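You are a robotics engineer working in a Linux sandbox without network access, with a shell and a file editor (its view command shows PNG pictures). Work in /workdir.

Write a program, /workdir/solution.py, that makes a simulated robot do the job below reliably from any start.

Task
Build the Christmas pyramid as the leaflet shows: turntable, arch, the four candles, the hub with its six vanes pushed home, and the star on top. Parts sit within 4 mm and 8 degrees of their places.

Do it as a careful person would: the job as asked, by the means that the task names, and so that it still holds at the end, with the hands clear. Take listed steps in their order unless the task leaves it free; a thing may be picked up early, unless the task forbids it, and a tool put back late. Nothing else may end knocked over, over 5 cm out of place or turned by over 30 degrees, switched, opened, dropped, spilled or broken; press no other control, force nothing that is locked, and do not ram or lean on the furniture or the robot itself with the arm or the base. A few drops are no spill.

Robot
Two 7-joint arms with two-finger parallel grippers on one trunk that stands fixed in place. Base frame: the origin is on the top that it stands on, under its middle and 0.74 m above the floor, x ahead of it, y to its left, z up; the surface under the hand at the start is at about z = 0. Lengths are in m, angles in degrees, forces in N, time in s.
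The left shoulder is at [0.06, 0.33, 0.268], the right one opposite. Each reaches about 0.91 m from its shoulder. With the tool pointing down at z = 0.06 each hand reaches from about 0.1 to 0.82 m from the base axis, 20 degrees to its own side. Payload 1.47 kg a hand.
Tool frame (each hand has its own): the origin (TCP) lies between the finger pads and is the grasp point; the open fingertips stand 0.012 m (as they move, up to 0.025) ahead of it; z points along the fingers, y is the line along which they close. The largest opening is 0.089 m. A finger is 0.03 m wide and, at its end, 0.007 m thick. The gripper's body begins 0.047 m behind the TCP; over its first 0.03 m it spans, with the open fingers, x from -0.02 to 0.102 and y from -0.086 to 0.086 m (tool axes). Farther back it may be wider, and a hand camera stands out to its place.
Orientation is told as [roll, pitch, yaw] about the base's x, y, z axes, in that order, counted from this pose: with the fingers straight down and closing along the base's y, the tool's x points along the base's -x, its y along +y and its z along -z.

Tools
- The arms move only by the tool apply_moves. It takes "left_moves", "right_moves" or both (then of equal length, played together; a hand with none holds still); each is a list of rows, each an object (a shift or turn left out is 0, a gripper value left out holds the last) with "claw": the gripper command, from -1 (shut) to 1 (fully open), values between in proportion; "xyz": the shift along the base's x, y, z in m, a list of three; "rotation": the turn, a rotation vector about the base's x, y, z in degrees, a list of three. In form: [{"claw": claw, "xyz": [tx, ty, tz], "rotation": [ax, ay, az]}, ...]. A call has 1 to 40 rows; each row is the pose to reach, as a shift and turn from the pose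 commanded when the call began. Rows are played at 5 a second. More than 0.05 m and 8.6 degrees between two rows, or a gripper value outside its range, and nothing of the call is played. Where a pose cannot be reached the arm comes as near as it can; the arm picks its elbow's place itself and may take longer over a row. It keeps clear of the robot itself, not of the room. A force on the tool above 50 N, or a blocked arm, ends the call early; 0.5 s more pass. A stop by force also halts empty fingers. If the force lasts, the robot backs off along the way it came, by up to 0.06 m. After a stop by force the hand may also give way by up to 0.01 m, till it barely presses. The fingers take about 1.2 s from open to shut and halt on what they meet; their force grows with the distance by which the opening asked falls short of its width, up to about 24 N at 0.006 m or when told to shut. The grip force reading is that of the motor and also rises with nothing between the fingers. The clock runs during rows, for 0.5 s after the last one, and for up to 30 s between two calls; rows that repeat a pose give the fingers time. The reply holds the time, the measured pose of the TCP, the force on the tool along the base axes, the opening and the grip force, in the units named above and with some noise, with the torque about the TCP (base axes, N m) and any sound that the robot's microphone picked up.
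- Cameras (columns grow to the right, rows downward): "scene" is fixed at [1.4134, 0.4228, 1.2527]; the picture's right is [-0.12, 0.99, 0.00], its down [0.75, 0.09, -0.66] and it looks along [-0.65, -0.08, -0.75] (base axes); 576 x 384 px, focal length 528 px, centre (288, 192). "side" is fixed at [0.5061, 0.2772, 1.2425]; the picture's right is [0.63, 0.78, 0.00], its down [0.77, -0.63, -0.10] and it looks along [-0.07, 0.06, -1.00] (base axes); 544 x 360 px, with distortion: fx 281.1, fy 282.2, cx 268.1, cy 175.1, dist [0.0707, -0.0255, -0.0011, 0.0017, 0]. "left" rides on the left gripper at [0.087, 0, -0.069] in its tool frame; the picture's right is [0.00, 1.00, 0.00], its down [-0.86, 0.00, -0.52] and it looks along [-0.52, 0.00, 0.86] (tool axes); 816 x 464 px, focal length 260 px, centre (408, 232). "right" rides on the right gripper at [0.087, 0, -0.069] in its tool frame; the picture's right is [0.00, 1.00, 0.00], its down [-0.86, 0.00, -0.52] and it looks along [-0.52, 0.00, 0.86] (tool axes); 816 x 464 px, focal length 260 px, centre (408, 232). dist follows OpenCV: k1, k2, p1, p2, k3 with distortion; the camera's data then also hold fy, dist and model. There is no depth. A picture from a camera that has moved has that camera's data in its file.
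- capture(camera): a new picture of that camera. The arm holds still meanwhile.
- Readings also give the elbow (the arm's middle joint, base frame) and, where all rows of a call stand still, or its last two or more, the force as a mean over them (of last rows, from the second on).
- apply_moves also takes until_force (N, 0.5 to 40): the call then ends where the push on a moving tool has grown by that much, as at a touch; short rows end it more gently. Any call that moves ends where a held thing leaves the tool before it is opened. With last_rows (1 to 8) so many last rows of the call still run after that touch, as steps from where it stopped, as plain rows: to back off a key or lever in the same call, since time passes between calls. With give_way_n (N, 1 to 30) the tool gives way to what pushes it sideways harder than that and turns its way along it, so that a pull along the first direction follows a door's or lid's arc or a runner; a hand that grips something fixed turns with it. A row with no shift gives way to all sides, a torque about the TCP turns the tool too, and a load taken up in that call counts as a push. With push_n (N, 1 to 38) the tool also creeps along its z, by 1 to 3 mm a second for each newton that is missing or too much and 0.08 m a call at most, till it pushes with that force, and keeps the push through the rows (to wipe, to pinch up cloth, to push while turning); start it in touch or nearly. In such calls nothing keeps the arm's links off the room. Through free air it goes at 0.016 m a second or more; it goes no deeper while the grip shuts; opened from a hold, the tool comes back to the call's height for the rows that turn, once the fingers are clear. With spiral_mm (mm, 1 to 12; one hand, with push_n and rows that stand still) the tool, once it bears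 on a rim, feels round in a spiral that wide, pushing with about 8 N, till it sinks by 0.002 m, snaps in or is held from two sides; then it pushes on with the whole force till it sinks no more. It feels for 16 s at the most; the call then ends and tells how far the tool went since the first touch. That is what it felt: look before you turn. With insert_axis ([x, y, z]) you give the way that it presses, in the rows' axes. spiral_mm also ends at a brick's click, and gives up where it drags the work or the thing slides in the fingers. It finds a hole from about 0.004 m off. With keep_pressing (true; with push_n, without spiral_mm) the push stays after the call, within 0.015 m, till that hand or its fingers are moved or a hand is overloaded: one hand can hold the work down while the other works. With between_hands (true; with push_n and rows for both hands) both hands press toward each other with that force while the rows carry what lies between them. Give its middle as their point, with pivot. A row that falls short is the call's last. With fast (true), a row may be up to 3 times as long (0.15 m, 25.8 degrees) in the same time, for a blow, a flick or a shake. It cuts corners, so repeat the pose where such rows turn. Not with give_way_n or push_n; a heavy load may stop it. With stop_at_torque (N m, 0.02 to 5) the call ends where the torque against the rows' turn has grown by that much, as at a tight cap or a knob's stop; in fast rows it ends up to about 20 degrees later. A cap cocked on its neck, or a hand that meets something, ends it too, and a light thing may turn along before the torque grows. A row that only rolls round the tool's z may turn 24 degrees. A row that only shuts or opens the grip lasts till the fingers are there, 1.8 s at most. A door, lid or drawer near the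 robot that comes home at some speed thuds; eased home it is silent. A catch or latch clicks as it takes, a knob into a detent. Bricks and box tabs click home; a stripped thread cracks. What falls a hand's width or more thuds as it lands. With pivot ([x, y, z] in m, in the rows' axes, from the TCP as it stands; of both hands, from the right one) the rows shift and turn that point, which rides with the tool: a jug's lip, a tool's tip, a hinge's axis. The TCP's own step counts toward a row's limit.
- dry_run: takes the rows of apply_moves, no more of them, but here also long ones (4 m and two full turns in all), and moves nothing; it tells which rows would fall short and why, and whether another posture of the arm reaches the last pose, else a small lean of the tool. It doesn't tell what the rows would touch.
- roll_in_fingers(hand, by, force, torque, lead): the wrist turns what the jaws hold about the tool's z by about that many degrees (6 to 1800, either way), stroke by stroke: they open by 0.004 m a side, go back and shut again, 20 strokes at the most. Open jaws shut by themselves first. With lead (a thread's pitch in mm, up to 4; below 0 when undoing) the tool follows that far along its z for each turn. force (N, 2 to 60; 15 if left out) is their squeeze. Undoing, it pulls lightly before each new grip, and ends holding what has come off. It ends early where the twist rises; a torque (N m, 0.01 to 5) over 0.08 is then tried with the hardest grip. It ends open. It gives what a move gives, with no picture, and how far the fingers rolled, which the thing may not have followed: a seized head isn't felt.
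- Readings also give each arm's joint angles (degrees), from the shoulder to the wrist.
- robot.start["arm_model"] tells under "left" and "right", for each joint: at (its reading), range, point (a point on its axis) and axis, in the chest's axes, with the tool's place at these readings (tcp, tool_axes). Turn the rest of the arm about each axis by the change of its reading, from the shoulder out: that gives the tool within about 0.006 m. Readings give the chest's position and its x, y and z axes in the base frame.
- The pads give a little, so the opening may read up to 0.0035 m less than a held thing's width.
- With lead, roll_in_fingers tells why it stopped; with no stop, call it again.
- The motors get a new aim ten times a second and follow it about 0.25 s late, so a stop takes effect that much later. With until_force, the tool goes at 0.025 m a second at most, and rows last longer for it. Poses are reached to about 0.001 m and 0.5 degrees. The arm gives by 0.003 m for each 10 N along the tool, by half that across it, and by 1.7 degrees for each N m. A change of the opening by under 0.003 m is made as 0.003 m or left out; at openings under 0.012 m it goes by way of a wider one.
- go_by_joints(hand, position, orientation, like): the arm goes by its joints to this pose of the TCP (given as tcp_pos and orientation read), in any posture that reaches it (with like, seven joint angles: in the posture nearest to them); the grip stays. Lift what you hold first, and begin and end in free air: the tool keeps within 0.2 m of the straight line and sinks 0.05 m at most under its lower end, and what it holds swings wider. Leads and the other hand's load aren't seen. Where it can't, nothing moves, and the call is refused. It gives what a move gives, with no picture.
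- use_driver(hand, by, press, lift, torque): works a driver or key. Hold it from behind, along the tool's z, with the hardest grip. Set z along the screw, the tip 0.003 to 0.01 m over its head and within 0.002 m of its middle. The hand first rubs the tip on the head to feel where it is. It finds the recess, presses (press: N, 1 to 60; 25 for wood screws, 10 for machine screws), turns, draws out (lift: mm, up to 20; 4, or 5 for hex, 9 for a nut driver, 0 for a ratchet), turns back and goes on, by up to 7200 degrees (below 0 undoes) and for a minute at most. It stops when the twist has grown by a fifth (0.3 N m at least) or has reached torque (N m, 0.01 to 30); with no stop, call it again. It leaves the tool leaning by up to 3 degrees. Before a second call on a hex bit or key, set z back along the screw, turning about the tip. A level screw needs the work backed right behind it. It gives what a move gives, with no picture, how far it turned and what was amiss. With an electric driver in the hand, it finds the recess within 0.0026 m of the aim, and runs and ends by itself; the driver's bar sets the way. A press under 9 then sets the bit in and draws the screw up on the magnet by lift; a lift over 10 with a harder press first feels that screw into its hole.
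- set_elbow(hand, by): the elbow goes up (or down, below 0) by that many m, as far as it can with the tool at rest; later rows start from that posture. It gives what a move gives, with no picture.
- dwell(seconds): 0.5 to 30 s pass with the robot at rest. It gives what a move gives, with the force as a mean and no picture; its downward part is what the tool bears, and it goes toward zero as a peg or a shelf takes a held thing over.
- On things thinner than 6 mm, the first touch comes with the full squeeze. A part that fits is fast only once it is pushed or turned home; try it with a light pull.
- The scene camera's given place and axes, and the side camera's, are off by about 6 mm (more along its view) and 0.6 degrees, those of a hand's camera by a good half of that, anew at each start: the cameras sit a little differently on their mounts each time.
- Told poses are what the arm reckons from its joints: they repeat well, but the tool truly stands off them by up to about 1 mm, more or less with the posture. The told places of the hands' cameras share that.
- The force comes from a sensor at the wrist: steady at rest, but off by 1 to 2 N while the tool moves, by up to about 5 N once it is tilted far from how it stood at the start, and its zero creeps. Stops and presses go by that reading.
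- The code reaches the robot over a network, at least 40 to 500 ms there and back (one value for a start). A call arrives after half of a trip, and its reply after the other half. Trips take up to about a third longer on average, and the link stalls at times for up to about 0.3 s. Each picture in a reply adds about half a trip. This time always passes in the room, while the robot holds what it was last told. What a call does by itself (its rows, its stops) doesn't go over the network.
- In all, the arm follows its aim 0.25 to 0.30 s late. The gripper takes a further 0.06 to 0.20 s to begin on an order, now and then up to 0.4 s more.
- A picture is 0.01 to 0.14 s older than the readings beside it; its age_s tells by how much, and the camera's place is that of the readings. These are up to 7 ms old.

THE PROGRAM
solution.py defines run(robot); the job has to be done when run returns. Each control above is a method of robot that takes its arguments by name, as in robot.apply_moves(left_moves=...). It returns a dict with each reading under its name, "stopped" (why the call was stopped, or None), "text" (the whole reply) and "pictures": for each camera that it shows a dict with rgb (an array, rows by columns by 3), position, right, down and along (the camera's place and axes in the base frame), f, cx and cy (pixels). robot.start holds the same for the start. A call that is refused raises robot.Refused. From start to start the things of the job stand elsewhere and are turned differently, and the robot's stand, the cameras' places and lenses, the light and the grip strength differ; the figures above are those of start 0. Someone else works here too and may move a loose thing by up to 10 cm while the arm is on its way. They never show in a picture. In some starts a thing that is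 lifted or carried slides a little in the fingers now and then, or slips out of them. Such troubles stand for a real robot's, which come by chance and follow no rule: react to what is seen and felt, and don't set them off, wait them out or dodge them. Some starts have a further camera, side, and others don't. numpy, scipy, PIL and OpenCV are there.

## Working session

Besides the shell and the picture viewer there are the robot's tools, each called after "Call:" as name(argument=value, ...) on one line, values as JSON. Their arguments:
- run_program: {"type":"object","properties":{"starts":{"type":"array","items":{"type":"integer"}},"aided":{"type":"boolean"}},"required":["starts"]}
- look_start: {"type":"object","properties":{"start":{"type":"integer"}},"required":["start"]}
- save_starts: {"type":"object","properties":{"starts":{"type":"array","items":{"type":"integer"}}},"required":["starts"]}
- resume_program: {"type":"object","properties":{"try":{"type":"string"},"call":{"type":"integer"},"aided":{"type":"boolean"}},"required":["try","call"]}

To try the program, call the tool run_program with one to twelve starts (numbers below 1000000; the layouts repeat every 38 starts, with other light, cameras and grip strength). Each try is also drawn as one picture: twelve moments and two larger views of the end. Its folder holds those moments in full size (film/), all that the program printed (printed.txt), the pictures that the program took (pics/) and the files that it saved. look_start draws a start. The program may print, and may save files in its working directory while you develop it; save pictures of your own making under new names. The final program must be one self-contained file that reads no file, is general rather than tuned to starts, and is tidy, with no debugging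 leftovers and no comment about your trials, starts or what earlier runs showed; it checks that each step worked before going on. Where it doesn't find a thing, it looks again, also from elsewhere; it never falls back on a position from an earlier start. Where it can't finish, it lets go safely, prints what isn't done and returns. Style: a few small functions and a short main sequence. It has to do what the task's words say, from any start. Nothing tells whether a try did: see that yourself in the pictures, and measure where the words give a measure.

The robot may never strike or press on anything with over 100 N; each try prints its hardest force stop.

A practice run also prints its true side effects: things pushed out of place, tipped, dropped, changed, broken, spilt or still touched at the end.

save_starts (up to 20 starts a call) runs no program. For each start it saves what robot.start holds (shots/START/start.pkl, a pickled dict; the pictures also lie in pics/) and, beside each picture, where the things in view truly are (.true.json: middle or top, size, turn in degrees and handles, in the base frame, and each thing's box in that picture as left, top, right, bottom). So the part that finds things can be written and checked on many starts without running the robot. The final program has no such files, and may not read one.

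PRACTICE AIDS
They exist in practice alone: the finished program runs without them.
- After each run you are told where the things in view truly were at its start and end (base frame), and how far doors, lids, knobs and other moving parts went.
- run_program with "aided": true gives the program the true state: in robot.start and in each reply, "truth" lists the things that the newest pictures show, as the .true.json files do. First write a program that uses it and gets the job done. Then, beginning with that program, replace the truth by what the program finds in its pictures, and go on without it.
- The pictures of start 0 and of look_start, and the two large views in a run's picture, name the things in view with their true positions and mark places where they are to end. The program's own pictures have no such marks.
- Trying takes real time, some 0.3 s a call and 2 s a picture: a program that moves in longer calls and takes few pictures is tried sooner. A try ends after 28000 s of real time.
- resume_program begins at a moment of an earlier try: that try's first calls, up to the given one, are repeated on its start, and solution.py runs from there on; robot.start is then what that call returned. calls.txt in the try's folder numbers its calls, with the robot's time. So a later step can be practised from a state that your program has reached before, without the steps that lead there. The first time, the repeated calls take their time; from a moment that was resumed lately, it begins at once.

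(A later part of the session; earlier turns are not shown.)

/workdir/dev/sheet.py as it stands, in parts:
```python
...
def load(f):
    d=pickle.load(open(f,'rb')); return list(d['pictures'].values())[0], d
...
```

View /workdir/start0/pics/000_scene.png

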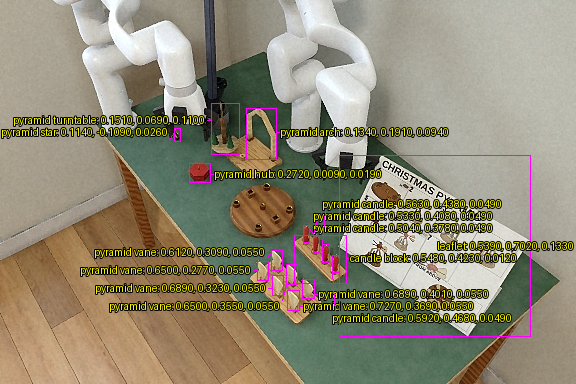

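```bash
cd /workdir; ls shots/0 shots/0/pics; python -c "
import json,glob
d=json.load(open(glob.glob('shots/0/pics/*scene.true.json')[0]))
print(type(d)); 
for t in (d if isinstance(d,list) else d.get('things',d)): print(t)
"; ls runs/009_start0 runs/009_start0/film | head -50; cat runs/009_start0/calls.txt
```

```text
shots/0:
pics
start.pkl

shots/0/pics:
000_left.json
000_left.png
000_left.true.json
000_right.json
000_right.png
000_right.true.json
000_scene.json
000_scene.png
000_scene.true.json
000_side.json
000_side.png
000_side.true.json
<class 'dict'>
{'name': 'pyramid turntable', 'centre': [0.151, 0.069, 0.11], 'size': [0.092, 0.092, 0.196], 'yaw': -40.0, 'tilt': 0, 'foot_top_z': [0.012, 0.208], 'box': [211, 103, 239, 154]}
{'name': 'pyramid arch', 'centre': [0.134, 0.191, 0.094], 'size': [0.14, 0.014, 0.164], 'yaw': 48.0, 'tilt': 0, 'foot_top_z': [0.012, 0.176], 'box': [246, 108, 276, 159]}
{'name': 'pyramid hub', 'centre': [0.272, 0.009, 0.019], 'size': [0.056, 0.065, 0.038], 'yaw': 10.0, 'tilt': 0, 'foot_top_z': [0.0, 0.039], 'box': [189, 163, 210, 182]}
{'name': 'pyramid star', 'centre': [0.114, -0.109, 0.026], 'size': [0.04, 0.016, 0.051], 'yaw': 44.0, 'tilt': 0, 'foot_top_z': [0.0, 0.051], 'box': [174, 128, 180, 141]}
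{'name': 'pyramid vane', 'centre': [0.65, 0.277, 0.055], 'size': [0.086, 0.042, 0.003], 'yaw': -40.0, 'tilt': 93, 'foot_top_z': [0.012, 0.098], 'box': [257, 261, 268, 280]}
{'name': 'pyramid vane', 'centre': [0.689, 0.323, 0.055], 'size': [0.086, 0.042, 0.003], 'yaw': -40.0, 'tilt': 93, 'foot_top_z': [0.012, 0.098], 'box': [272, 275, 283, 295]}
{'name': 'pyramid vane', 'centre': [0.727, 0.369, 0.055], 'size': [0.086, 0.042, 0.003], 'yaw': -40.0, 'tilt': 93, 'foot_top_z': [0.012, 0.098], 'box': [287, 290, 299, 310]}
{'name': 'pyramid vane', 'centre': [0.612, 0.309, 0.055], 'size': [0.086, 0.042, 0.003], 'yaw': -40.0, 'tilt': 93, 'foot_top_z': [0.012, 0.098], 'box': [271, 250, 282, 270]}
{'name': 'pyramid vane', 'centre': [0.65, 0.355, 0.055], 'size': [0.086, 0.042, 0.003], 'yaw': -40.0, 'tilt': 93, 'foot_top_z': [0.012, 0.098], 'box': [286, 264, 297, 284]}
{'name': 'pyramid vane', 'centre': [0.689, 0.401, 0.055], 'size': [0.086, 0.042, 0.003], 'yaw': -40.0, 'tilt': 93, 'foot_top_z': [0.012, 0.098], 'box': [302, 279, 314, 298]}
{'name': 'pyramid candle', 'centre': [0.504, 0.378, 0.049], 'size': [0.014, 0.014, 0.074], 'yaw': 45.0, 'tilt': 0, 'foot_top_z': [0.012, 0.086], 'box': [303, 225, 309, 242]}
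{'name': 'pyramid candle', 'centre': [0.533, 0.408, 0.049], 'size': [0.014, 0.014, 0.074], 'yaw': 45.0, 'tilt': 0, 'foot_top_z': [0.012, 0.086], 'box': [313, 235, 319, 252]}
{'name': 'pyramid candle', 'centre': [0.563, 0.438, 0.049], 'size': [0.014, 0.014, 0.074], 'yaw': 45.0, 'tilt': 0, 'foot_top_z': [0.012, 0.086], 'box': [322, 244, 329, 262]}
{'name': 'pyramid candle', 'centre': [0.592, 0.468, 0.049], 'size': [0.014, 0.014, 0.074], 'yaw': 45.0, 'tilt': 0, 'foot_top_z': [0.012, 0.086], 'box': [332, 255, 339, 272]}
{'name': 'candle block', 'centre': [0.548, 0.423, 0.012], 'size': [0.17, 0.055, 0.024], 'yaw': 45.0, 'tilt': 0, 'foot_top_z': [0.0, 0.024], 'box': [294, 235, 346, 283]}
{'name': 'leaflet', 'centre': [0.539, 0.702, 0.133], 'size': [0.42, 0.193, 0.265], 'yaw': 55.0, 'tilt': 0, 'foot_top_z': [0.0, 0.265], 'box': [339, 155, 530, 336]}
runs/009_start0:
calls.txt
cap_000_hover.pkl
cap_001_around.pkl
cap_002_held.pkl
cap_003_grip.pkl
cap_004_grip.pkl
cap_005_grip.pkl
cap_006_grip.pkl
cap_007_vane.pkl
cap_008_hover.pkl
cap_009_held.pkl
cap_010_hub.pkl
cap_011_grip.pkl
cap_012_grip.pkl
cap_013_grip.pkl
cap_014_scene.pkl
film
film.png
log.txt
pics
printed.txt
solution.py

runs/009_start0/film:
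00_0s.png
01_6s.png
02_13s.png
03_13s.png
04_18s.png
05_25s.png
06_31s.png
07_37s.png
08_44s.png
09_44s.png
10_47s.png
11_47s.png
1 1.5 s go_by_joints
2 4.2 s go_by_joints
3 6.3 s apply_moves
4 6.5 s capture
5 8.4 s apply_moves
6 8.6 s capture
7 10.7 s apply_moves
8 13.0 s apply_moves
9 13.2 s capture
10 15.2 s go_by_joints
11 16.5 s go_by_joints
12 16.7 s capture
13 18.4 s go_by_joints
14 18.6 s capture
15 20.5 s go_by_joints
16 20.7 s capture
17 24.9 s go_by_joints
18 25.1 s capture
19 26.1 s go_by_joints
20 26.4 s capture
21 28.5 s go_by_joints
22 30.8 s go_by_joints
23 31.0 s capture
24 32.8 s apply_moves
25 34.8 s apply_moves
26 36.7 s apply_moves
27 36.9 s capture
28 40.5 s go_by_joints
29 43.8 s go_by_joints
30 43.9 s capture
31 45.6 s go_by_joints
32 45.8 s capture
33 46.2 s capture
34 46.5 s capture
35 46.7 s capture
```

```bash
cd /workdir; python -c "
import json,glob
for s in range(38):
    T={}
    for f in glob.glob(f'shots/{s}/pics/*.true.json'):
        d=json.load(open(f))
        for t in (d if isinstance(d,list) else d.get('things',d)):
            T.setdefault(t['name'],{})[str(t.get('middle') or t.get('top'))]=t
    out=[]
    for n in ('pyramid turntable','pyramid arch','pyramid hub','pyramid star'):
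        for t in T.get(n,{}).values(): out.append(n[8:12]+' '+str(t.get('middle') or t.get('top'))+' '+str(t.get('turn')))
    print(s,' | '.join(out))
" 2>&1 | head -60
```

```text
0 turn None None | arch None None | hub None None | star None None
1 turn None None | arch None None | hub None None | star None None
2 turn None None | arch None None | hub None None | star None None
3 turn None None | arch None None | hub None None | star None None
4 turn None None | arch None None | hub None None | star None None
5 turn None None | arch None None | hub None None | star None None
6 turn None None | arch None None | hub None None | star None None
7 turn None None | arch None None | hub None None | star None None
8 turn None None | arch None None | hub None None | star None None
9 turn None None | arch None None | hub None None | star None None
10 turn None None | arch None None | hub None None | star None None
11 turn None None | arch None None | hub None None | star None None
12 turn None None | arch None None | hub None None | star None None
13 turn None None | arch None None | hub None None | star None None
14 turn None None | arch None None | hub None None | star None None
15 turn None None | arch None None | hub None None | star None None
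16 turn None None | arch None None | hub None None | star None None
17 turn None None | arch None None | hub None None | star None None
18 turn None None | arch None None | hub None None | star None None
19 turn None None | arch None None | hub None None | star None None
20 turn None None | arch None None | hub None None | star None None
21 turn None None | arch None None | hub None None | star None None
22 turn None None | arch None None | hub None None | star None None
23 turn None None | arch None None | hub None None | star None None
24 turn None None | arch None None | hub None None | star None None
25 turn None None | arch None None | hub None None | star None None
26 turn None None | arch None None | hub None None | star None None
27 turn None None | arch None None | hub None None | star None None
28 turn None None | arch None None | hub None None | star None None
29 turn None None | arch None None | hub None None | star None None
30 turn None None | arch None None | hub None None | star None None
31 turn None None | arch None None | hub None None | star None None
32 turn None None | arch None None | hub None None | star None None
33 turn None None | arch None None | hub None None | star None None
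34 turn None None | arch None None | hub None None | star None None
35 turn None None | arch None None | hub None None | star None None
36 turn None None | arch None None | hub None None | star None None
37 turn None None | arch None None | hub None None | star None None
```

```bash
cd /workdir; cat > dev/truth.py <<'E'
import json,glob
def truth(s):
    T={}
    for f in glob.glob(f'/workdir/shots/{s}/pics/*.true.json'):
        d=json.load(open(f))
        for t in d['things']:
            T.setdefault(t['name'],{})[str(t.get('centre'))]=t
    return {k:list(v.values()) for k,v in T.items()}
E
python -c "
import sys; sys.path.insert(0,'dev')
from truth import *
import numpy as np
for s in range(38):
    T=truth(s); out=[]
    for n in ('pyramid turntable','pyramid arch','pyramid hub','pyramid star'):
        for t in T.get(n,[]): out.append(n[8:11]+' %4d %4d %4d'%(t['centre'][0]*1000,t['centre'][1]*1000,t['yaw'])+(' z%d'%(t['foot_top_z'][0]*1000) if 'turn' in n else ''))
    for n in ('pyramid vane','pyramid candle','leaflet'):
        if n in T: c=np.mean([t['centre'] for t in T[n]],0); out.append(n[-4:]+' %3d %3d %3d'%(c[0]*1000,c[1]*1000,T[n][0]['yaw']))
    print(s,'|'.join(out))
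print(set(k for s in range(38) for k in truth(s)))
d=json.load(open('shots/0/pics/000_scene.true.json')); print(d.keys()); print({k:v for k,v in d.items() if k!='things'})
"; cat tmp/m7.py | head -60
```

```text
0 tur  151   69  -40 z12|arc  134  191   48|hub  272    9   10|sta  114 -109   44|vane 669 338 -40|ndle 547 423  45|flet 539 702  55
1 tur  188   -7  140 z0|arc  131  113   76|hub  371  -20   35|sta  282 -102 -148|vane 680 353 -20|ndle 574 441  42|flet 556 669  46
2 tur  554  129  -54 z0|arc  141   98   53|hub  412   26   29|sta  236 -185   44|vane 675 369 -19|ndle 540 441  45
3 tur  196  110  130 z12|arc  130  174   61|hub  262   19   56|sta  346   -2 -101|vane 678 316 -32|ndle 548 385  60|flet 370 644  26
4 tur  175  -18  119 z12|arc  155   82   40|hub  423   50   45|sta  250 -145  -10|vane 692 401 -57|ndle 511 478  47|flet 359 643  34
5 tur  216 -133   81 z0|arc   82  164   65|hub  381  -14   63|sta  285   33  132|vane 611 330 -40|ndle 528 409  52
6 tur  197  -17  -39 z12|arc  134   94   66|hub  382   27   12|sta  490   62 -135|vane 628 332 -64|ndle 560 448  44
7 tur  149  -25  176 z0|arc  104  104   77|hub  324   -9   52|sta  447   16 -165|vane 695 324 -31|ndle 571 429  21|flet 461 683  49
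8 tur  169  -54   71 z0|arc  164  148   41|hub  324    6   23|sta  392   64  124|vane 636 385 -50|ndle 480 480  46|flet 402 662  45
9 tur  221  110  -11 z12|arc  121   90   85|hub  323  -25   29|sta  429   65   39|vane 633 353 -30|ndle 576 473  39|flet 510 672  37
10 tur  153  219   59 z0|arc  183  118   44|hub  322  -14   64|sta  254 -111  172|vane 680 390 -65|ndle 528 425  53|flet 467 656  55
11 tur  524  122 -134 z0|arc  107  109   61|hub  299   24   58|sta  270 -110  102|vane 706 368 -28|ndle 548 467  72|flet 335 600  31
12 tur  251   68 -108 z12|arc  153   86   54|hub  464   53   28|sta  126  158  136|vane 665 318 -19|ndle 578 465  58|flet 369 653  61
13 tur  233 -139   42 z0|arc  160   91   58|hub  381  -22   55|sta  502  130 -119|vane 620 345 -37|ndle 567 491  24
14 tur   96  178 -114 z0|arc  152  122   73|hub  327   -6   25|sta  606  180 -159|vane 714 347 -55|ndle 577 413  37|flet 530 709  31
15 tur  101  138   69 z0|arc  174  103   53|hub  348  -50   40|sta  263 -115 -145|vane 676 371 -20|ndle 547 453  57|flet 478 677  54
16 tur  140  -16  143 z0|arc  120  128   31|hub  292    4   44|sta  486   63   38|vane 607 301 -30|ndle 479 426  72|flet 308 651  55
17 tur  206 -132  -64 z0|arc  153  147   30|hub  377   47   42|sta  499  135 -134|vane 680 358 -20|ndle 550 455  31|flet 558 699  46
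18 tur  156  214  137 z0|arc  171   69   32|hub  429   14   44|sta  344  -50  -12|vane 628 355 -51|ndle 555 472  49|flet 422 621  34
19 tur  202  104   39 z14|arc  152  166   39|hub  383   -2   58|sta  290 -114   83|vane 698 383 -31|ndle 510 421  68|flet 357 639  39
20 tur  129  181  169 z0|arc  204   89   44|hub  394    4   27|sta  106  -72  -84|vane 703 337 -44|ndle 554 420  80|flet 411 628  58
21 tur  221  109 -142 z12|arc  155  175   15|hub  332    0   14|sta  238  -73  117|vane 695 360 -31|ndle 457 473  70|flet 283 652  38
22 tur  105  160   28 z0|arc  156   63   54|hub  416   14   37|sta  274 -169  101|vane 651 387 -54|ndle 501 426  35|flet 426 635  46
23 tur  123  189   58 z0|arc  141   71   45|hub  392  -16   22|sta  290    5 -144|vane 645 268 -54|ndle 574 423  44|flet 367 516  46
24 tur  116  175   52 z0|arc  235  109   43|hub  363  -49   33|sta   57   70   91|vane 673 340 -43|ndle 496 430  67
25 tur  195   44   54 z14|arc  130   91   54|hub  303  -35   34|sta  281 -120 -118|vane 679 302 -49|ndle 550 414  15|flet 382 612  46
26 tur  130  184  -65 z0|arc  176   78   41|hub  363   11   39|sta  306  -89 -139|vane 669 350 -49|ndle 488 437  42|flet 488 701  52
27 tur  178  -74  -75 z0|arc  139   91   41|hub  376  -10   74|sta  286 -107  120|vane 660 311 -43|ndle 561 416  35|flet 386 669  27
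28 tur  289 -118  140 z0|arc  133  198   47|hub  259   81   56|sta  509  137   55|vane 637 330 -67|ndle 496 482  35|flet 357 606  37
29 tur  191  102  105 z12|arc  103  152   39|hub  372   18   44|sta  548  192  100|vane 626 369 -39|ndle 531 428  44
30 tur  268  103   32 z12|arc  152  125   32|hub  372   49   52|sta  284  -58   45|vane 715 328 -37|ndle 536 478  58
31 tur  207   -7   53 z12|arc  188  104   53|hub  437   13   47|sta  189  322   60|vane 662 280 -52|ndle 550 496  63|flet 369 578  48
32 tur  155  223   74 z0|arc  152   77   45|hub  321  -33   37|sta  267  -83  175|vane 694 367 -38|ndle 577 434  53|flet 489 655  32
33 tur   99  -70  -52 z0|arc  146  109   31|hub  448   70   33|sta  357  -45 -150|vane 660 364 -26|ndle 530 489  39|flet 336 607  47
34 tur  124  188 -148 z0|arc  151   67   49|hub  387  -33   53|sta  596  151   34|vane 647 352 -68|ndle 538 431  40|flet 541 690  53
35 tur  151   31  -53 z0|arc  136  188   39|hub  307  111   50|sta  313  -41 -112|vane 623 325 -27|ndle 458 521  16
36 tur  226   75    9 z12|arc  175  158   19|hub  304  -24   22|sta  184 -107 -142|vane 623 334 -70|ndle 511 500  46|flet 428 689  56
37 tur  139  111  -79 z12|arc   91  191   55|hub  371   -1   56|sta  441   57   92|vane 654 358 -20|ndle 513 434  50|flet 459 720  44
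{'pyramid arch', 'pyramid candle', 'pyramid turntable', 'pyramid base', 'pyramid star', 'pyramid hub', 'pyramid vane', 'leaflet', 'candle block', 'parts board'}
dict_keys(['time_s', 'things'])
{'time_s': 0.0}
import sys; sys.path.insert(0,'/workdir/dev'); sys.path.insert(0,'/workdir/tmp')
from m2 import *
import vis
vis.FINGERS=np.array([[0,464],[0,395],[816,395],[816,464]])
a=np.arcsin(.517)
CAM=np.eye(4); CAM[:3,:3]=np.c_[[0,1,0],[-np.cos(a),0,-np.sin(a)],[-np.sin(a),0,np.cos(a)]]; CAM[:3,3]=[.0868,0,-.0698]
def fing(d):
    so=[]
    for i in(-1,1):
        o=[(-d['hw'],d['z0']),(d['hw'],d['z0']),(d['hw'],d['tip']-d['c']),(d['hw']-d['c'],d['tip']),(d['c']-d['hw'],d['tip']),(-d['hw'],d['tip']-d['c'])]
        so.append(plate(o,d['t'])+[0,i*(d['y']+d['t']/2),0])
        so.append(box(2*d['bw'],d['bt'],d['z0'],d['bz'],0,i*(d['y']+d['t']+d['bt']/2)))
    s=Shape(so); s.sharp[:]=False
    return s
V=[]
for s,m in((0,m0),(2,m2)):
    d=pickle.load(open(f'shots/{s}/start.pkl','rb'))
    for h in('left','right'):
        v=View(d['pictures'][h],m[h]); v.told=CAM.copy(); V.append(v)
D=dict(hw=[15,.3],z0=[-25,0],tip=[12,1],c=[2.5,1],t=[6.5,1],y=[44.35,.5],bw=[9,1],bt=[6,1],bz=[3,3])
b=Node(np.eye(4)); b.shape=fing({k:v[0] for k,v in D.items()})
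free={b:[0]*6}; free.update({v.slack:[.0005]*3+[.05]*3 for v in V})
adjust([(v,b) for v in V],free,D,{b:fing},reaches=(6,4,3,2,2,1.5,1.5))
for v in V: print(twist(v.slack.T)*MM)
for v in V: v.rgb=(255*(v.rgb/255.)**.55).astype(np.uint8)
draw(V[1:3],[b],'tmp/a.png',sc=4,cols=1,pad=12)
```

```bash
cd /workdir; python -c "
import pickle,numpy as np
np.set_printoptions(precision=4,suppress=True,linewidth=150)
for s in (0,5,17):
  d=pickle.load(open(f'shots/{s}/start.pkl','rb'))
  print(s,d['chest position'],d['chest axes'])
  for h in ('left','right'):
    m=d['arm_model'][h]
    print(h, d[h+'_tcp_pos'], d[h+'_orientation'], d[h+'_elbow'], d[h+'_joint angles'])
    if s==0:
      for k,v in m.items(): print(k); print(np.array(v))
    else: print(np.array(m['point'])[:2], m['axis'][0])
"; python - <<'E'
import pickle,numpy as np
for s in range(0,38):
  d=pickle.load(open(f'/workdir/shots/{s}/start.pkl','rb'))
  print(s,[np.round(d[h+'_tcp_pos'],2).tolist() for h in('left','right')],[np.round(d[h+'_joint angles']).astype(int).tolist() for h in('left','right')])
E
```

```text
0 [0.0, -0.0, 0.2681] [[1.0, 0.0, 0.0], [0.0, 1.0, 0.0], [0.0, 0.0, 1.0]]
left [0.4431, 0.4634, 0.2426] [0.1, -0.1, 0.1] [0.0591, 0.2959, 0.5641] [-46.6, -14.2, 25.4, 128.0, 6.6, 65.0, 155.3]
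at
[-46.64 -14.2   25.38 127.96   6.61  64.97 155.32]
range
[[-175.  175.]
 [-116.  118.]
 [-175.  175.]
 [  -3.  181.]
 [-175.  175.]
 [ -95.  178.]
 [-175.  175.]]
point
[[0.06   0.33   0.    ]
 [0.06   0.33   0.    ]
 [0.0107 0.2778 0.2841]
 [0.0586 0.2957 0.2957]
 [0.3738 0.4312 0.2211]
 [0.3738 0.4312 0.2211]
 [0.443  0.4632 0.1242]]
axis
[[ 0.      0.     -1.    ]
 [-0.727   0.6866  0.    ]
 [ 0.1684  0.1783 -0.9695]
 [-0.3716  0.9224  0.1051]
 [-0.8234 -0.3798  0.4216]
 [-0.4185  0.9082  0.0007]
 [-0.0011 -0.0013  1.    ]]
slides
[False False False False False False False]
tcp
[ 0.4431  0.4634 -0.0256]
tool_axes
[[-1.     -0.0011 -0.0011]
 [-0.0011  1.      0.0013]
 [ 0.0011  0.0013 -1.    ]]
right [0.3897, 0.0405, 0.2914] [0.0, 0.0, 0.0] [0.1072, -0.2791, 0.558] [42.6, 3.3, 6.0, 102.6, -0.4, 74.1, -131.4]
at
[  42.56    3.33    5.95  102.61   -0.35   74.1  -131.36]
range
[[-175.  175.]
 [-116.  118.]
 [-175.  175.]
 [  -3.  181.]
 [-175.  175.]
 [ -95.  178.]
 [-175.  175.]]
point
[[ 0.06   -0.33    0.    ]
 [ 0.06   -0.33    0.    ]
 [ 0.0725 -0.3185  0.2925]
 [ 0.1073 -0.2792  0.2895]
 [ 0.3395 -0.0165  0.2701]
 [ 0.3395 -0.0165  0.2701]
 [ 0.3897  0.0405  0.1731]]
axis
[[ 0.      0.      1.    ]
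 [-0.6764  0.7365  0.    ]
 [ 0.0428  0.0393  0.9983]
 [-0.749   0.6625  0.006 ]
 [ 0.6359  0.7214 -0.2743]
 [-0.7501  0.6613  0.0001]
 [-0.0003 -0.0002 -1.    ]]
slides
[False False False False False False False]
tcp
[0.3897 0.0405 0.0233]
tool_axes
[[-1.      0.0007  0.0003]
 [ 0.0007  1.     -0.0002]
 [-0.0003 -0.0002 -1.    ]]
5 [-0.0, 0.0, 0.268] [[1.0, -0.0002, 0.0], [0.0002, 1.0, 0.0], [0.0, 0.0, 1.0]]
left [0.3646, 0.3467, 0.3281] [0.0, -0.1, -0.1] [-0.0229, 0.1811, 0.5121] [-51.2, -43.1, 32.4, 130.1, 21.6, 88.3, 152.9]
[[0.06 0.33 0.  ]
 [0.06 0.33 0.  ]] [0.0, 0.0, -1.0]
right [0.4622, 0.0259, 0.3413] [0.0, 0.0, 0.0] [0.1491, -0.2598, 0.5433] [34.2, 12.2, 8.6, 83.4, -1.9, 84.5, -137.2]
[[ 0.06 -0.33  0.  ]
 [ 0.06 -0.33  0.  ]] [0.0, 0.0, 1.0]
17 [-0.0002, -0.0002, 0.2679] [[1.0, -0.0002, 0.0], [0.0002, 1.0, 0.0], [0.0, 0.0, 1.0]]
left [0.3991, 0.5313, 0.35] [0.0, 0.1, -0.1] [0.0671, 0.2669, 0.5589] [-70.1, -19.7, 32.4, 113.2, 10.4, 83.8, 139.5]
[[0.06 0.33 0.  ]
 [0.06 0.33 0.  ]] [0.0, 0.0, -1.0]
right [0.4596, 0.0539, 0.2538] [0.0, 0.0, 0.0] [0.157, -0.2451, 0.5361] [39.0, 15.6, 5.6, 93.1, -1.6, 71.4, -135.0]
[[ 0.06 -0.33  0.  ]
 [ 0.06 -0.33  0.  ]] [0.0, 0.0, 1.0]
0 [[0.44, 0.46, 0.24], [0.39, 0.04, 0.29]] [[-47, -14, 25, 128, 7, 65, 155], [43, 3, 6, 103, 0, 74, -131]]
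1 [[0.45, 0.44, 0.33], [0.46, 0.02, 0.32]] [[-53, -16, 32, 115, 9, 79, 156], [33, 11, 9, 87, -2, 82, -138]]
2 [[0.38, 0.46, 0.35], [0.46, 0.02, 0.28]] [[-61, -29, 29, 120, 14, 86, 144], [33, 12, 9, 94, -2, 75, -137]]
3 [[0.42, 0.49, 0.27], [0.51, 0.0, 0.32]] [[-54, -19, 27, 127, 9, 70, 148], [17, 18, 24, 80, -7, 84, -139]]
4 [[0.39, 0.51, 0.29], [0.46, 0.03, 0.3]] [[-59, -23, 26, 126, 10, 74, 142], [34, 12, 9, 91, -2, 77, -137]]
5 [[0.36, 0.35, 0.33], [0.46, 0.03, 0.34]] [[-51, -43, 32, 130, 22, 88, 153], [34, 12, 9, 83, -2, 84, -137]]
6 [[0.37, 0.36, 0.33], [0.39, 0.04, 0.31]] [[-51, -41, 31, 129, 20, 88, 153], [46, 4, 2, 100, 0, 77, -131]]
7 [[0.45, 0.49, 0.33], [0.46, 0.05, 0.26]] [[-53, -13, 27, 112, 6, 79, 153], [40, 15, 5, 93, -1, 72, -135]]
8 [[0.4, 0.5, 0.28], [0.46, 0.05, 0.27]] [[-63, -22, 31, 126, 12, 73, 143], [39, 16, 6, 91, -2, 74, -135]]
9 [[0.34, 0.5, 0.35], [0.46, 0.01, 0.28]] [[-54, -30, 17, 123, 9, 86, 140], [31, 10, 10, 96, -2, 73, -138]]
10 [[0.33, 0.5, 0.35], [0.45, 0.08, 0.24]] [[-35, -30, 2, 124, 1, 85, 147], [42, 20, 5, 89, -2, 71, -132]]
11 [[0.41, 0.51, 0.3], [0.57, -0.02, 0.24]] [[-47, -17, 17, 122, 5, 75, 148], [6, 28, 34, 81, -16, 75, -139]]
12 [[0.43, 0.5, 0.27], [0.39, 0.03, 0.31]] [[-77, -20, 47, 123, 15, 71, 143], [41, 2, 7, 101, 0, 77, -132]]
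13 [[0.36, 0.37, 0.35], [0.39, 0.05, 0.3]] [[-52, -42, 29, 127, 19, 91, 151], [44, 5, 5, 100, 0, 75, -130]]
14 [[0.37, 0.5, 0.28], [0.39, 0.07, 0.32]] [[-61, -26, 27, 131, 12, 73, 140], [46, 7, 4, 94, 0, 79, -129]]
15 [[0.45, 0.47, 0.32], [0.39, 0.03, 0.33]] [[-54, -14, 30, 115, 7, 78, 154], [42, 2, 5, 99, 0, 79, -132]]
16 [[0.4, 0.5, 0.33], [0.46, 0.03, 0.33]] [[-43, -20, 13, 119, 4, 80, 148], [34, 12, 10, 84, -2, 84, -137]]
17 [[0.4, 0.53, 0.35], [0.46, 0.05, 0.25]] [[-70, -20, 32, 113, 10, 84, 140], [39, 16, 6, 93, -2, 71, -135]]
18 [[0.41, 0.49, 0.28], [0.46, 0.08, 0.27]] [[-61, -21, 32, 125, 11, 73, 146], [42, 19, 5, 86, -2, 75, -132]]
19 [[0.4, 0.46, 0.3], [0.46, 0.03, 0.31]] [[-50, -25, 25, 126, 10, 77, 150], [33, 12, 10, 90, -2, 79, -137]]
20 [[0.35, 0.5, 0.35], [0.46, 0.07, 0.24]] [[-48, -28, 13, 122, 6, 85, 143], [41, 17, 4, 93, -1, 70, -134]]
21 [[0.4, 0.54, 0.3], [0.39, 0.06, 0.29]] [[-52, -17, 18, 122, 6, 75, 144], [46, 5, 4, 100, 0, 75, -130]]
22 [[0.42, 0.51, 0.31], [0.39, 0.05, 0.33]] [[-57, -16, 27, 118, 8, 77, 147], [45, 5, 5, 94, 0, 81, -130]]
23 [[0.42, 0.5, 0.32], [0.46, 0.05, 0.34]] [[-48, -17, 20, 119, 6, 78, 149], [40, 15, 4, 80, -1, 85, -136]]
24 [[0.4, 0.44, 0.35], [0.49, 0.06, 0.26]] [[-60, -29, 32, 119, 15, 86, 147], [37, 21, 7, 84, -3, 75, -136]]
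25 [[0.4, 0.5, 0.27], [0.53, -0.03, 0.31]] [[-66, -23, 34, 129, 13, 71, 141], [8, 18, 31, 83, -9, 82, -141]]
26 [[0.43, 0.51, 0.28], [0.39, 0.03, 0.32]] [[-78, -19, 46, 122, 14, 72, 142], [41, 2, 7, 99, 0, 79, -132]]
27 [[0.39, 0.48, 0.28], [0.46, 0.03, 0.35]] [[-47, -24, 19, 131, 8, 72, 148], [36, 13, 8, 80, -2, 86, -137]]
28 [[0.36, 0.48, 0.33], [0.46, 0.04, 0.27]] [[-59, -31, 25, 126, 13, 82, 141], [37, 14, 7, 93, -2, 73, -136]]
29 [[0.39, 0.44, 0.29], [0.39, 0.06, 0.33]] [[-54, -30, 28, 131, 14, 77, 148], [45, 6, 6, 93, -1, 81, -129]]
30 [[0.37, 0.4, 0.35], [0.39, 0.03, 0.28]] [[-56, -37, 30, 125, 17, 89, 148], [44, 2, 4, 105, 0, 73, -132]]
31 [[0.42, 0.5, 0.25], [0.46, 0.03, 0.35]] [[-50, -17, 22, 129, 7, 66, 149], [36, 12, 7, 82, -2, 86, -137]]
32 [[0.45, 0.47, 0.26], [0.46, 0.02, 0.35]] [[-52, -13, 30, 123, 7, 68, 154], [31, 11, 11, 84, -2, 85, -138]]
33 [[0.35, 0.45, 0.35], [0.46, -0.01, 0.33]] [[-51, -35, 20, 126, 11, 88, 145], [29, 8, 11, 91, -2, 82, -140]]
34 [[0.37, 0.53, 0.31], [0.45, 0.09, 0.26]] [[-45, -23, 10, 125, 4, 77, 144], [44, 20, 4, 86, -1, 75, -132]]
35 [[0.42, 0.44, 0.33], [0.45, 0.09, 0.27]] [[-50, -22, 27, 119, 10, 81, 154], [43, 20, 5, 84, -2, 76, -132]]
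36 [[0.41, 0.5, 0.28], [0.46, 0.02, 0.35]] [[-69, -24, 36, 126, 14, 74, 141], [32, 11, 10, 84, -2, 85, -138]]
37 [[0.37, 0.52, 0.35], [0.46, 0.01, 0.26]] [[-58, -24, 21, 118, 8, 84, 140], [31, 10, 9, 100, -2, 71, -139]]
```

View /workdir/runs/009_start0/film/08_44s.png

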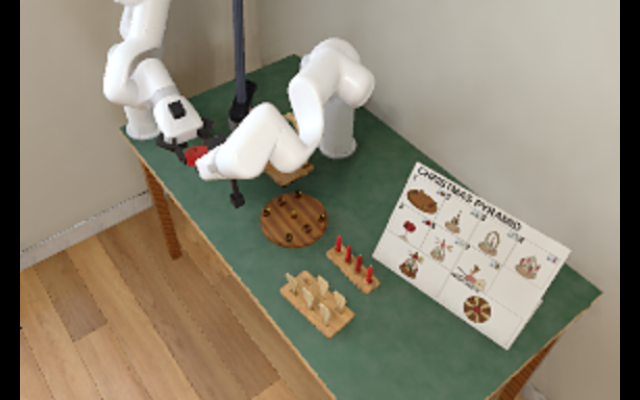

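```bash
cd /workdir; mkdir -p src; cat > dev/core.py <<'E'
import numpy as np, cv2, pickle, time, contextlib
from scipy.spatial.transform import Rotation as Rot
inv = np.linalg.inv
np.set_printoptions(precision=4,suppress=True,linewidth=150)
def unit(v): return v / np.maximum(np.linalg.norm(v, axis=-1, keepdims=True), 1e-12)
def pose(p=(0, 0, 0), turn=(0, 0, 0)):
    T = np.eye(4); T[:3, :3] = Rot.from_rotvec(turn, degrees=True).as_matrix(); T[:3, 3] = p
    return T
def twist(T): return np.r_[T[:3, 3], Rot.from_matrix(T[:3, :3]).as_rotvec(degrees=True)]
def apply(T, P): return np.asarray(P) @ T[:3, :3].T + T[:3, 3]
def shift(x=0, y=0, z=0): return pose((x, y, z))
def rx(a): return pose(turn=(a, 0, 0))
def ry(a): return pose(turn=(0, a, 0))
def rz(a): return pose(turn=(0, 0, a))
DOWN = ry(180)
a_=np.arcsin(.517)
CAM=np.eye(4); CAM[:3,:3]=np.c_[[0,1,0],[-np.cos(a_),0,-np.sin(a_)],[-np.sin(a_),0,np.cos(a_)]]; CAM[:3,3]=[.0868,0,-.0698]
def looking(target, dist, heading, dip):
    return shift(*target) @ rz(heading) @ ry(dip - 58.87) @ DOWN @ CAM @ shift(z=-dist) @ inv(CAM) @ shift(*0*CAM[:3,3]) if False else \
        shift(*target) @ rz(heading) @ ry(dip - 58.87) @ DOWN @ pose(turn=twist(CAM)[3:]) @ shift(z=-dist) @ inv(CAM)
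class Chain:
    def __init__(s, start, name):
        m = start['arm_model'][name]
        chest = shift(*start['chest position']); chest[:3, :3] = np.array(start['chest axes']).T
        s.at = np.array(m['at']); s.low, s.high = np.array(m['range']).T
        s.point = apply(chest, m['point']); s.axis = unit(np.array(m['axis']) @ chest[:3, :3].T)
        s.tool = chest @ pose(m['tcp'], Rot.from_matrix(np.array(m['tool_axes']).T).as_rotvec(degrees=True))
        s.screw = np.zeros((7, 4, 4))
        s.screw[:, :3, :3] = np.cross(np.eye(3), s.axis[:, None]); s.screw[:, :3, 3] = np.cross(s.point, s.axis)
    def forward(s, Q):
        a = np.radians(np.atleast_2d(Q) - s.at)[..., None, None]
        T = np.eye(4) + np.sin(a) * s.screw + (1 - np.cos(a)) * (s.screw @ s.screw)
        for i in range(1, 7): T[:, i] = T[:, i - 1] @ T[:, i]
        R = T[..., :3, :3]
        return T[:, 6] @ s.tool, (R @ s.point[..., None])[..., 0] + T[..., :3, 3], (R @ s.axis[..., None])[..., 0]
    def solve(s, goal, Q):
        Q = np.array(Q, float, ndmin=2)
        for _ in range(40):
            T, P, A = s.forward(Q)
            e = np.c_[goal[:3, 3] - T[:, :3, 3], 0.3 * Rot.from_matrix(goal[:3, :3] @ T[:, :3, :3].mT).as_rotvec()]
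            done = np.linalg.norm(e, axis=1) < 3e-4
            if done.all(): break
            J = np.concatenate([np.cross(A, T[:, None, :3, 3] - P), 0.3 * A], 2)
            d = np.degrees(J @ np.linalg.solve(J.mT @ J + 1e-4 * np.eye(6), e[..., None]))[..., 0]
            Q = np.clip(Q + d / np.maximum(1, np.abs(d).max(1, keepdims=True) / 25), s.low + 5, s.high - 5)
        return Q[done]
    def seeds(s, goal):
        d = goal[:2, 3] - s.point[0, :2]; b = np.degrees(np.arctan2(d[1], d[0])) * s.axis[0, 2]
        return np.array([[b - w, 0, w, 100, r, 80, t] for w in (-50,0,50) for r in (-90,0,90) for t in (-120,0,120)], float)
class Hand:
    def __init__(s, robot, name, state):
        s.robot, s.name, s.state = robot, name, state; s.chain = Chain(robot.start, name); s.n = 0
    def read(s, key): return np.array(s.state[f'{s.name}_{key}'])
    @property
    def T(s): return pose(s.read('tcp_pos'), Rot.from_euler('xyz', s.read('orientation'), degrees=True).as_rotvec(degrees=True)) @ DOWN
    def keep(s, rep, tag):
        s.state.update(rep)
        print(tag, s.name, 't', rep['time_s'], 'stop', rep['stopped'], s.read('tcp_pos'), s.read('orientation'), 'F', s.read('force'), 'M', s.read('wrist_torque'), 'w', s.read('width'), {k:v for k,v in rep.items() if 'sound' in k or 'hear' in k})
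        ex=[l for l in rep['text'].split('\n') if not l.startswith(('left_','right_','time_s','chest'))]
        if ex: print('    TEXT', ' | '.join(ex)[:600])
        return rep
    def go(s, goal, prefer=None):
        q = s.read('joint angles'); Q = s.chain.solve(goal, np.vstack([q, s.chain.seeds(goal)]))
        ref = q if prefer is None else np.array(prefer)
        cost = np.linalg.norm((Q - ref) * [1, 1, 1, 1, 1, 1, .3], axis=1) + 0.5*np.abs(Q[:, 2]) + 300 * np.maximum(0, 0.45 - s.chain.forward(Q)[1][:, 3, 2])
        like = Q[cost.argmin()]; print('like', like.round())
        return s.keep(s.robot.go_by_joints(hand=s.name, position=goal[:3, 3].tolist(), orientation=Rot.from_matrix((goal @ DOWN)[:3, :3]).as_euler('xyz', degrees=True).tolist(), like=like.tolist()), 'go')
    def move(s, goal, step=0.03, hold=0, claw=None, **kw):
        T = s.T; d = goal[:3, 3] - T[:3, 3]; r = twist(goal @ inv(T))[3:]
        n = int(max(1, np.ceil(np.linalg.norm(d) / step), np.ceil(np.linalg.norm(r) / 8)))
        rows = [{'xyz': (d * i / n).tolist(), 'rotation': (r * i / n).tolist(), **({} if claw is None else {'claw': claw})} for i in [*range(1, n + 1)] + [n] * hold]
        return s.keep(s.robot.apply_moves(**{s.name + '_moves': rows}, **kw), 'move')
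    def by(s, x=0, y=0, z=0, **kw): return s.move(shift(x, y, z) @ s.T, **kw)
    def still(s, n=1, **kw): return s.keep(s.robot.apply_moves(**{s.name + '_moves': [{'xyz':[0,0,0]}] * n}, **kw), 'still')
    def jaws(s, w): return s.keep(s.robot.apply_moves(**{s.name + '_moves': [{'claw': min(1, 2 * w / 0.089 - 1)}]}), 'jaws')
    def snap(s, tag='', cam=None):
        rep = s.robot.capture(camera=cam or s.name); k = s.state['n'] = s.state.get('n', -1) + 1
        rep['read'] = {k: v for k, v in s.state.items() if k not in ('pictures', 'truth')}
        pickle.dump(rep, open(f'cap_{k:03d}_{tag}.pkl', 'wb')); print('cap', k, tag)
        return rep
def show(rep, *names):
    for t in rep.get('truth', []):
        if any(n in t['name'] for n in names): print('   TRUE', t['name'], t['centre'], t['yaw'], t['tilt'], t['foot_top_z'])
def run(robot):
    state = dict(robot.start)
    with open('log.txt', 'w') as f, contextlib.redirect_stdout(f): main(robot, Hand(robot, 'left', state), Hand(robot, 'right', state))
E
cat > dev/p1.py <<'E'
def main(robot, L, R):
    B = shift(0.4, 0.237) @ rz(45)
    R.go(shift(0.554, 0.129, 0.26) @ DOWN); R.jaws(0.04); R.snap('hover')
    R.move(shift(0.554, 0.129, 0.193) @ DOWN, step=0.02); R.jaws(0); R.snap('grip')
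    R.by(z=0.07); R.snap('held')
    L.go(looking((0.4, 0.237, 0.04), 0.2, -135, 25))
    R.move(shift(0.4, 0.237, 0.193 + 0.048) @ DOWN); R.snap('over'); show(L.snap('over'), 'turn', 'base')
    R.by(z=-0.034, step=0.001, until_force=3); show(L.snap('down'), 'turn', 'base')
    if R.T[2, 3] > 0.22:
        R.still(3, push_n=8, spiral_mm=4); show(L.snap('spiral'), 'turn', 'base')
    R.jaws(0.04); R.by(z=0.06); show(R.snap('free'), 'turn', 'base'); L.snap('free')
E
cat dev/core.py dev/p1.py > solution.py; python - <<'E'
import sys; sys.path.insert(0,'/workdir')
from solution import *
d=pickle.load(open('/workdir/shots/2/start.pkl','rb'))
c=Chain(d,'left'); print(c.forward(d['left_joint angles'])[0])
T=looking((0.4,0.237,0.04),0.2,-135,25); print(T@CAM)
t=time.time(); print(c.solve(T,c.seeds(T)).round()); print(time.time()-t)
for psi in (20,30,45,60,75):
  for flip in (0,180):
    # vane frame in hub: z along outward normal
    G=shift(.4,.237,.212)@rz(psi)@shift(x=.095)@rx(35)@ry(-90)@rz(90+flip)
    Q=c.solve(G,c.seeds(G)); print(psi,flip,'cam',(G@CAM)[:3,3],len(Q)); 
    if len(Q): print(Q[np.argsort(-c.forward(Q)[1][:,3,2])[:2]].round())
E
```

```text
[[[-1.      0.001   0.0002  0.3848]
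  [ 0.001   1.     -0.0016  0.4639]
  [-0.0002 -0.0016 -1.      0.3505]
  [ 0.      0.      0.      1.    ]]]
[[ 0.7071 -0.2988 -0.6409  0.5282]
 [-0.7071 -0.2988 -0.6409  0.3652]
 [-0.      0.9063 -0.4226  0.1245]
 [ 0.      0.      0.      1.    ]]
[[  35.   20.  -44.  119.   32.   80.   19.]
 [ 107.  -44. -104.  120.  -17.   73.   61.]
 [  53.   31.  -66.  117.   43.   88.   11.]
 [  43.   23.  -53.  118.   36.   82.   17.]
 [  48.   26.  -60.  118.   39.   85.   14.]
 [   9.   15.  -16.  119.   25.   76.   26.]
 [  44.   24.  -55.  118.   37.   83.   16.]
 [  53.   31.  -66.  117.   43.   88.   11.]
 [  -8.   14.    3.  120.   21.   74.   29.]
 [  23.   17.  -30.  119.   28.   78.   23.]
 [   6.   15.  -12.  119.   24.   76.   26.]
 [  -0.   14.   -5.  119.   23.   75.   27.]
 [   2.   15.   -8.  119.   23.   75.   27.]
 [ -22.   15.   17.  120.   18.   73.   32.]
 [  -2.   14.   -4.  120.   22.   75.   28.]
 [   4.   15.  -10.  119.   24.   75.   27.]
 [ -68.   34.   69.  120.   -7.   71.   52.]
 [ -14.   15.    9.  120.   20.   74.   30.]
 [ -37.   17.   33.  120.   14.   72.   35.]
 [ -47.   19.   44.  120.   10.   71.   38.]
 [ -45.   19.   42.  120.   11.   71.   37.]
 [-130.  -28.  118.  118.   40.   86.   13.]
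 [ -54.   22.   52.  120.    6.   71.   41.]
 [ -44.   18.   41.  120.   11.   72.   37.]]
0.010421514511108398
20 0 cam [0.5305 0.3602 0.2618] 14
[[-10.  76.  14.  32.  34. 156. 170.]
 [ -6.  77.  -2.  28.  44. 160. 165.]]
20 180 cam [0.5792 0.2266 0.1622] 22
[[-12.  76.  20.  33.  30. 155.  -8.]
 [-16.  77.  33.  35.  23. 152.  -2.]]
30 0 cam [0.5072 0.381  0.2618] 15
[[ -7.  63.  -6.  53.  41. 150. 156.]
 [ -7.  63.  -7.  53.  42. 150. 156.]]
30 180 cam [0.5783 0.2578 0.1622] 20
[[-14.  62.   8.  55.  35. 146. -18.]
 [-10.  62.  -2.  54.  39. 148. -22.]]
45 0 cam [0.4663 0.4038 0.2618] 13
[[-12.  51.  -9.  75.  44. 139. 153.]
 [-11.  51. -11.  75.  45. 140. 153.]]
45 180 cam [0.5668 0.3033 0.1622] 23
[[-21.  50.   4.  76.  40. 134. -21.]
 [-14.  50.  -5.  76.  43. 138. -25.]]
60 0 cam [0.4208 0.4153 0.2618] 13
[[-23.  40.  -3.  94.  46. 127. 155.]
 [-16.  40. -11.  94.  48. 130. 152.]]
60 180 cam [0.544  0.3442 0.1622] 23
[[-27.  40.   2.  95.  45. 125. -24.]
 [-17.  40. -10.  94.  48. 129. -28.]]
75 0 cam [0.374  0.4146 0.2618] 14
[[-19.  30. -15. 111.  53. 122. 150.]
 [-17.  31. -18. 111.  54. 123. 149.]]
75 180 cam [0.5113 0.3778 0.1622] 22
[[-30.  29.  -3. 112.  51. 118. -27.]
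 [-42.  30.  11. 112.  48. 114. -24.]]
```

Call:
run_program(starts=[2], aided=true)

```text
start 2: the program ran to its end; ended at 30 s after 18 calls; force stops 0; side effects: none; picture: runs/010_start2/film.png
truly, at the start (base frame, m): pyramid turntable middle [0.554, 0.129, 0.098], turned -54.0 degrees; pyramid arch middle [0.141, 0.098, 0.094], turned 53.0 degrees; pyramid hub middle [0.412, 0.026, 0.019], turned 29.0 degrees; pyramid star middle [0.236, -0.185, 0.026], turned 44.0 degrees; pyramid vane middle [0.679, 0.304, 0.055], turned -19.0 degrees; pyramid vane middle [0.699, 0.361, 0.055], turned -19.0 degrees; pyramid vane middle [0.719, 0.417, 0.055], turned -19.0 degrees; pyramid vane middle [0.632, 0.321, 0.055], turned -19.0 degrees; pyramid vane middle [0.652, 0.377, 0.055], turned -19.0 degrees; pyramid vane middle [0.672, 0.434, 0.055], turned -19.0 degrees; pyramid candle middle [0.496, 0.397, 0.049], turned 45.0 degrees; pyramid candle middle [0.526, 0.427, 0.049], turned 45.0 degrees; pyramid candle middle [0.555, 0.456, 0.049], turned 45.0 degrees; pyramid candle middle [0.585, 0.486, 0.049], turned 45.0 degrees; pyramid base middle [0.4, 0.237, 0.019], turned 45.0 degrees; candle block middle [0.54, 0.442, 0.012], turned 45.0 degrees
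truly, at the end (base frame, m): pyramid turntable middle [0.4, 0.237, 0.12], turned -53.0 degrees; pyramid arch middle [0.141, 0.098, 0.094], turned 53.0 degrees; pyramid hub middle [0.412, 0.026, 0.019], turned 29.0 degrees; pyramid star middle [0.236, -0.185, 0.026], turned 44.0 degrees; pyramid vane middle [0.679, 0.304, 0.055], turned -19.0 degrees; pyramid vane middle [0.699, 0.361, 0.055], turned -19.0 degrees; pyramid vane middle [0.719, 0.417, 0.055], turned -19.0 degrees; pyramid vane middle [0.632, 0.321, 0.055], turned -19.0 degrees; pyramid vane middle [0.652, 0.377, 0.055], turned -19.0 degrees; pyramid vane middle [0.672, 0.434, 0.055], turned -19.0 degrees; pyramid candle middle [0.496, 0.397, 0.049], turned 45.0 degrees; pyramid candle middle [0.526, 0.427, 0.049], turned 45.0 degrees; pyramid candle middle [0.555, 0.456, 0.049], turned 45.0 degrees; pyramid candle middle [0.585, 0.486, 0.049], turned 45.0 degrees; pyramid base middle [0.4, 0.237, 0.019], turned 45.0 degrees; candle block middle [0.54, 0.442, 0.012], turned 45.0 degrees
```

```bash
cd /workdir; cat runs/010_start2/log.txt; cat dev/sheet.py; cat > dev/caps.py <<'E'
# contact sheet of captured pickles: caps.py out scale x0,y0,x1,y1 files...
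import sys,pickle,cv2,numpy as np
out,sc,boxs,cols=sys.argv[1],float(sys.argv[2]),sys.argv[3],int(sys.argv[4]); ims=[]
x0,y0,x1,y1=map(int,boxs.split(','))
for f in sys.argv[5:]:
    d=pickle.load(open(f,'rb')); im=list(d['pictures'].values())[0]['rgb'][y0:y1,x0:x1]
    im=cv2.resize(im,None,fx=sc,fy=sc,interpolation=cv2.INTER_CUBIC); cv2.putText(im,f.split('/')[-1][4:-4],(4,14),0,.5,(255,255,0),1); ims.append(im)
H=max(i.shape[0] for i in ims); W=max(i.shape[1] for i in ims)
ims=[np.pad(i,((0,H-i.shape[0]),(0,W-i.shape[1]),(0,0))) for i in ims]
while len(ims)%cols: ims.append(ims[0]*0)
cv2.imwrite(out,np.vstack([np.hstack(ims[i:i+cols]) for i in range(0,len(ims),cols)])[...,::-1])
E
python dev/caps.py tmp/a.png 1 200,0,616,464 4 runs/010_start2/cap_*.pkl
```

```text
like [  43.   51.    1.   37.   -1.   93. -137.]
go right t 2.1 stop None [0.554  0.1287 0.2603] [0.2 0.  0. ] F [0.2 0.1 0.1] M [-0.01  0.02  0.  ] w 0.0887 {}
jaws right t 4.0 stop None [0.554  0.1286 0.2601] [0.2 0.  0. ] F [-0.1  0.3 -0.1] M [-0.05 -0.03  0.01] w 0.04 {}
    TEXT right joints allow a turn about the tool's z of: [320.0, -40.0]
cap 0 hover
move right t 6.4 stop None [0.5535 0.1298 0.1939] [0.1 0.2 0. ] F [-0.3  0.   0.4] M [ 0.   -0.04  0.01] w 0.04 {}
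    TEXT right joints allow a turn about the tool's z of: [330.0, -40.0]
jaws right t 8.3 stop None [0.5538 0.1291 0.1932] [0.  0.1 0. ] F [-0.2  0.   0.1] M [-0.02 -0.04  0.  ] w 0.0059 {}
    TEXT right joints allow a turn about the tool's z of: [330.0, -40.0]
cap 1 grip
move right t 10.8 stop None [0.5539 0.1291 0.2623] [0.  0.2 0. ] F [ 0.3  0.  -0.5] M [0.01 0.04 0.  ] w 0.0059 {}
    TEXT right joints allow a turn about the tool's z of: [320.0, -40.0]
cap 2 held
like [-31.  16.  27. 120.  16.  73.  34.]
go left t 14.8 stop None [0.4492 0.2858 0.1146] [   0.2  -34.  -135.4] F [-0.4  0.3 -0.1] M [-0.03 -0.02  0.03] w 0.0887 {}
move right t 17.1 stop None [0.4004 0.2365 0.241 ] [-0.1 -0.4 -0.1] F [ 0.8 -0.1 -0.1] M [-0.01  0.1   0.01] w 0.0059 {}
    TEXT right joints allow a turn about the tool's z of: [310.0, -60.0]
cap 3 over
cap 4 over
   TRUE pyramid turntable [0.401, 0.237, 0.146] -53.0 0 [0.047, 0.244]
   TRUE pyramid base [0.4, 0.237, 0.019] 45.0 0 [0.0, 0.038]
move right t 25.2 stop stopped in row 29 (right hand): the force on the tool changed by as much as was asked; the commanded pose now lies on the row's line, as far along as the tool got [0.4002 0.2372 0.2154] [ 0.  -0.3  0. ] F [0.1 0.1 1.1] M [-0.02  0.02  0.01] w 0.0059 {}
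    TEXT right joints allow a turn about the tool's z of: [310.0, -60.0] | stopped in row 29 (right hand): the force on the tool changed by as much as was asked; the commanded pose now lies on the row's line, as far along as the tool got
cap 5 down
   TRUE pyramid turntable [0.4, 0.237, 0.12] -53.0 0 [0.022, 0.218]
   TRUE pyramid base [0.4, 0.237, 0.019] 45.0 0 [0.0, 0.038]
jaws right t 27.6 stop None [0.4002 0.2372 0.2154] [ 0.  -0.3  0. ] F [0.  0.  0.2] M [-0.01  0.    0.01] w 0.04 {}
    TEXT right joints allow a turn about the tool's z of: [310.0, -60.0]
move right t 28.9 stop None [0.4    0.2372 0.2739] [ 0.  -0.3  0. ] F [ 0.2  0.  -0.4] M [0.01 0.03 0.  ] w 0.04 {}
    TEXT right joints allow a turn about the tool's z of: [110.0, -60.0]
cap 6 free
   TRUE pyramid turntable [0.4, 0.237, 0.12] -53.0 0 [0.022, 0.218]
   TRUE pyramid base [0.4, 0.237, 0.019] 45.0 0 [0.0, 0.038]
cap 7 free
import pickle, cv2, glob, sys, numpy as np
from PIL import Image
def load(f):
    d=pickle.load(open(f,'rb')); return list(d['pictures'].values())[0], d
def sheet(files, out, crop=None, sc=1, cols=2):
    ims=[]
    for f in files:
        im=load(f)[0]['rgb'] if f.endswith('pkl') else np.array(Image.open(f).convert('RGB'))
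        if crop: im=im[crop[1]:crop[3],crop[0]:crop[2]]
        im=cv2.resize(im,None,fx=sc,fy=sc,interpolation=cv2.INTER_CUBIC if sc>=1 else cv2.INTER_AREA).copy()
        cv2.putText(im,f.split('/')[-1][:-4],(3,14),0,0.5,(255,0,255),1)
        ims.append(im)
    H=max(i.shape[0] for i in ims); W=max(i.shape[1] for i in ims)
    ims=[np.pad(i,((0,H-i.shape[0]),(0,W-i.shape[1]),(0,0))) for i in ims]
    while len(ims)%cols: ims.append(np.zeros_like(ims[0]))
    Image.fromarray(np.vstack([np.hstack(ims[i:i+cols]) for i in range(0,len(ims),cols)])).save(out)
```

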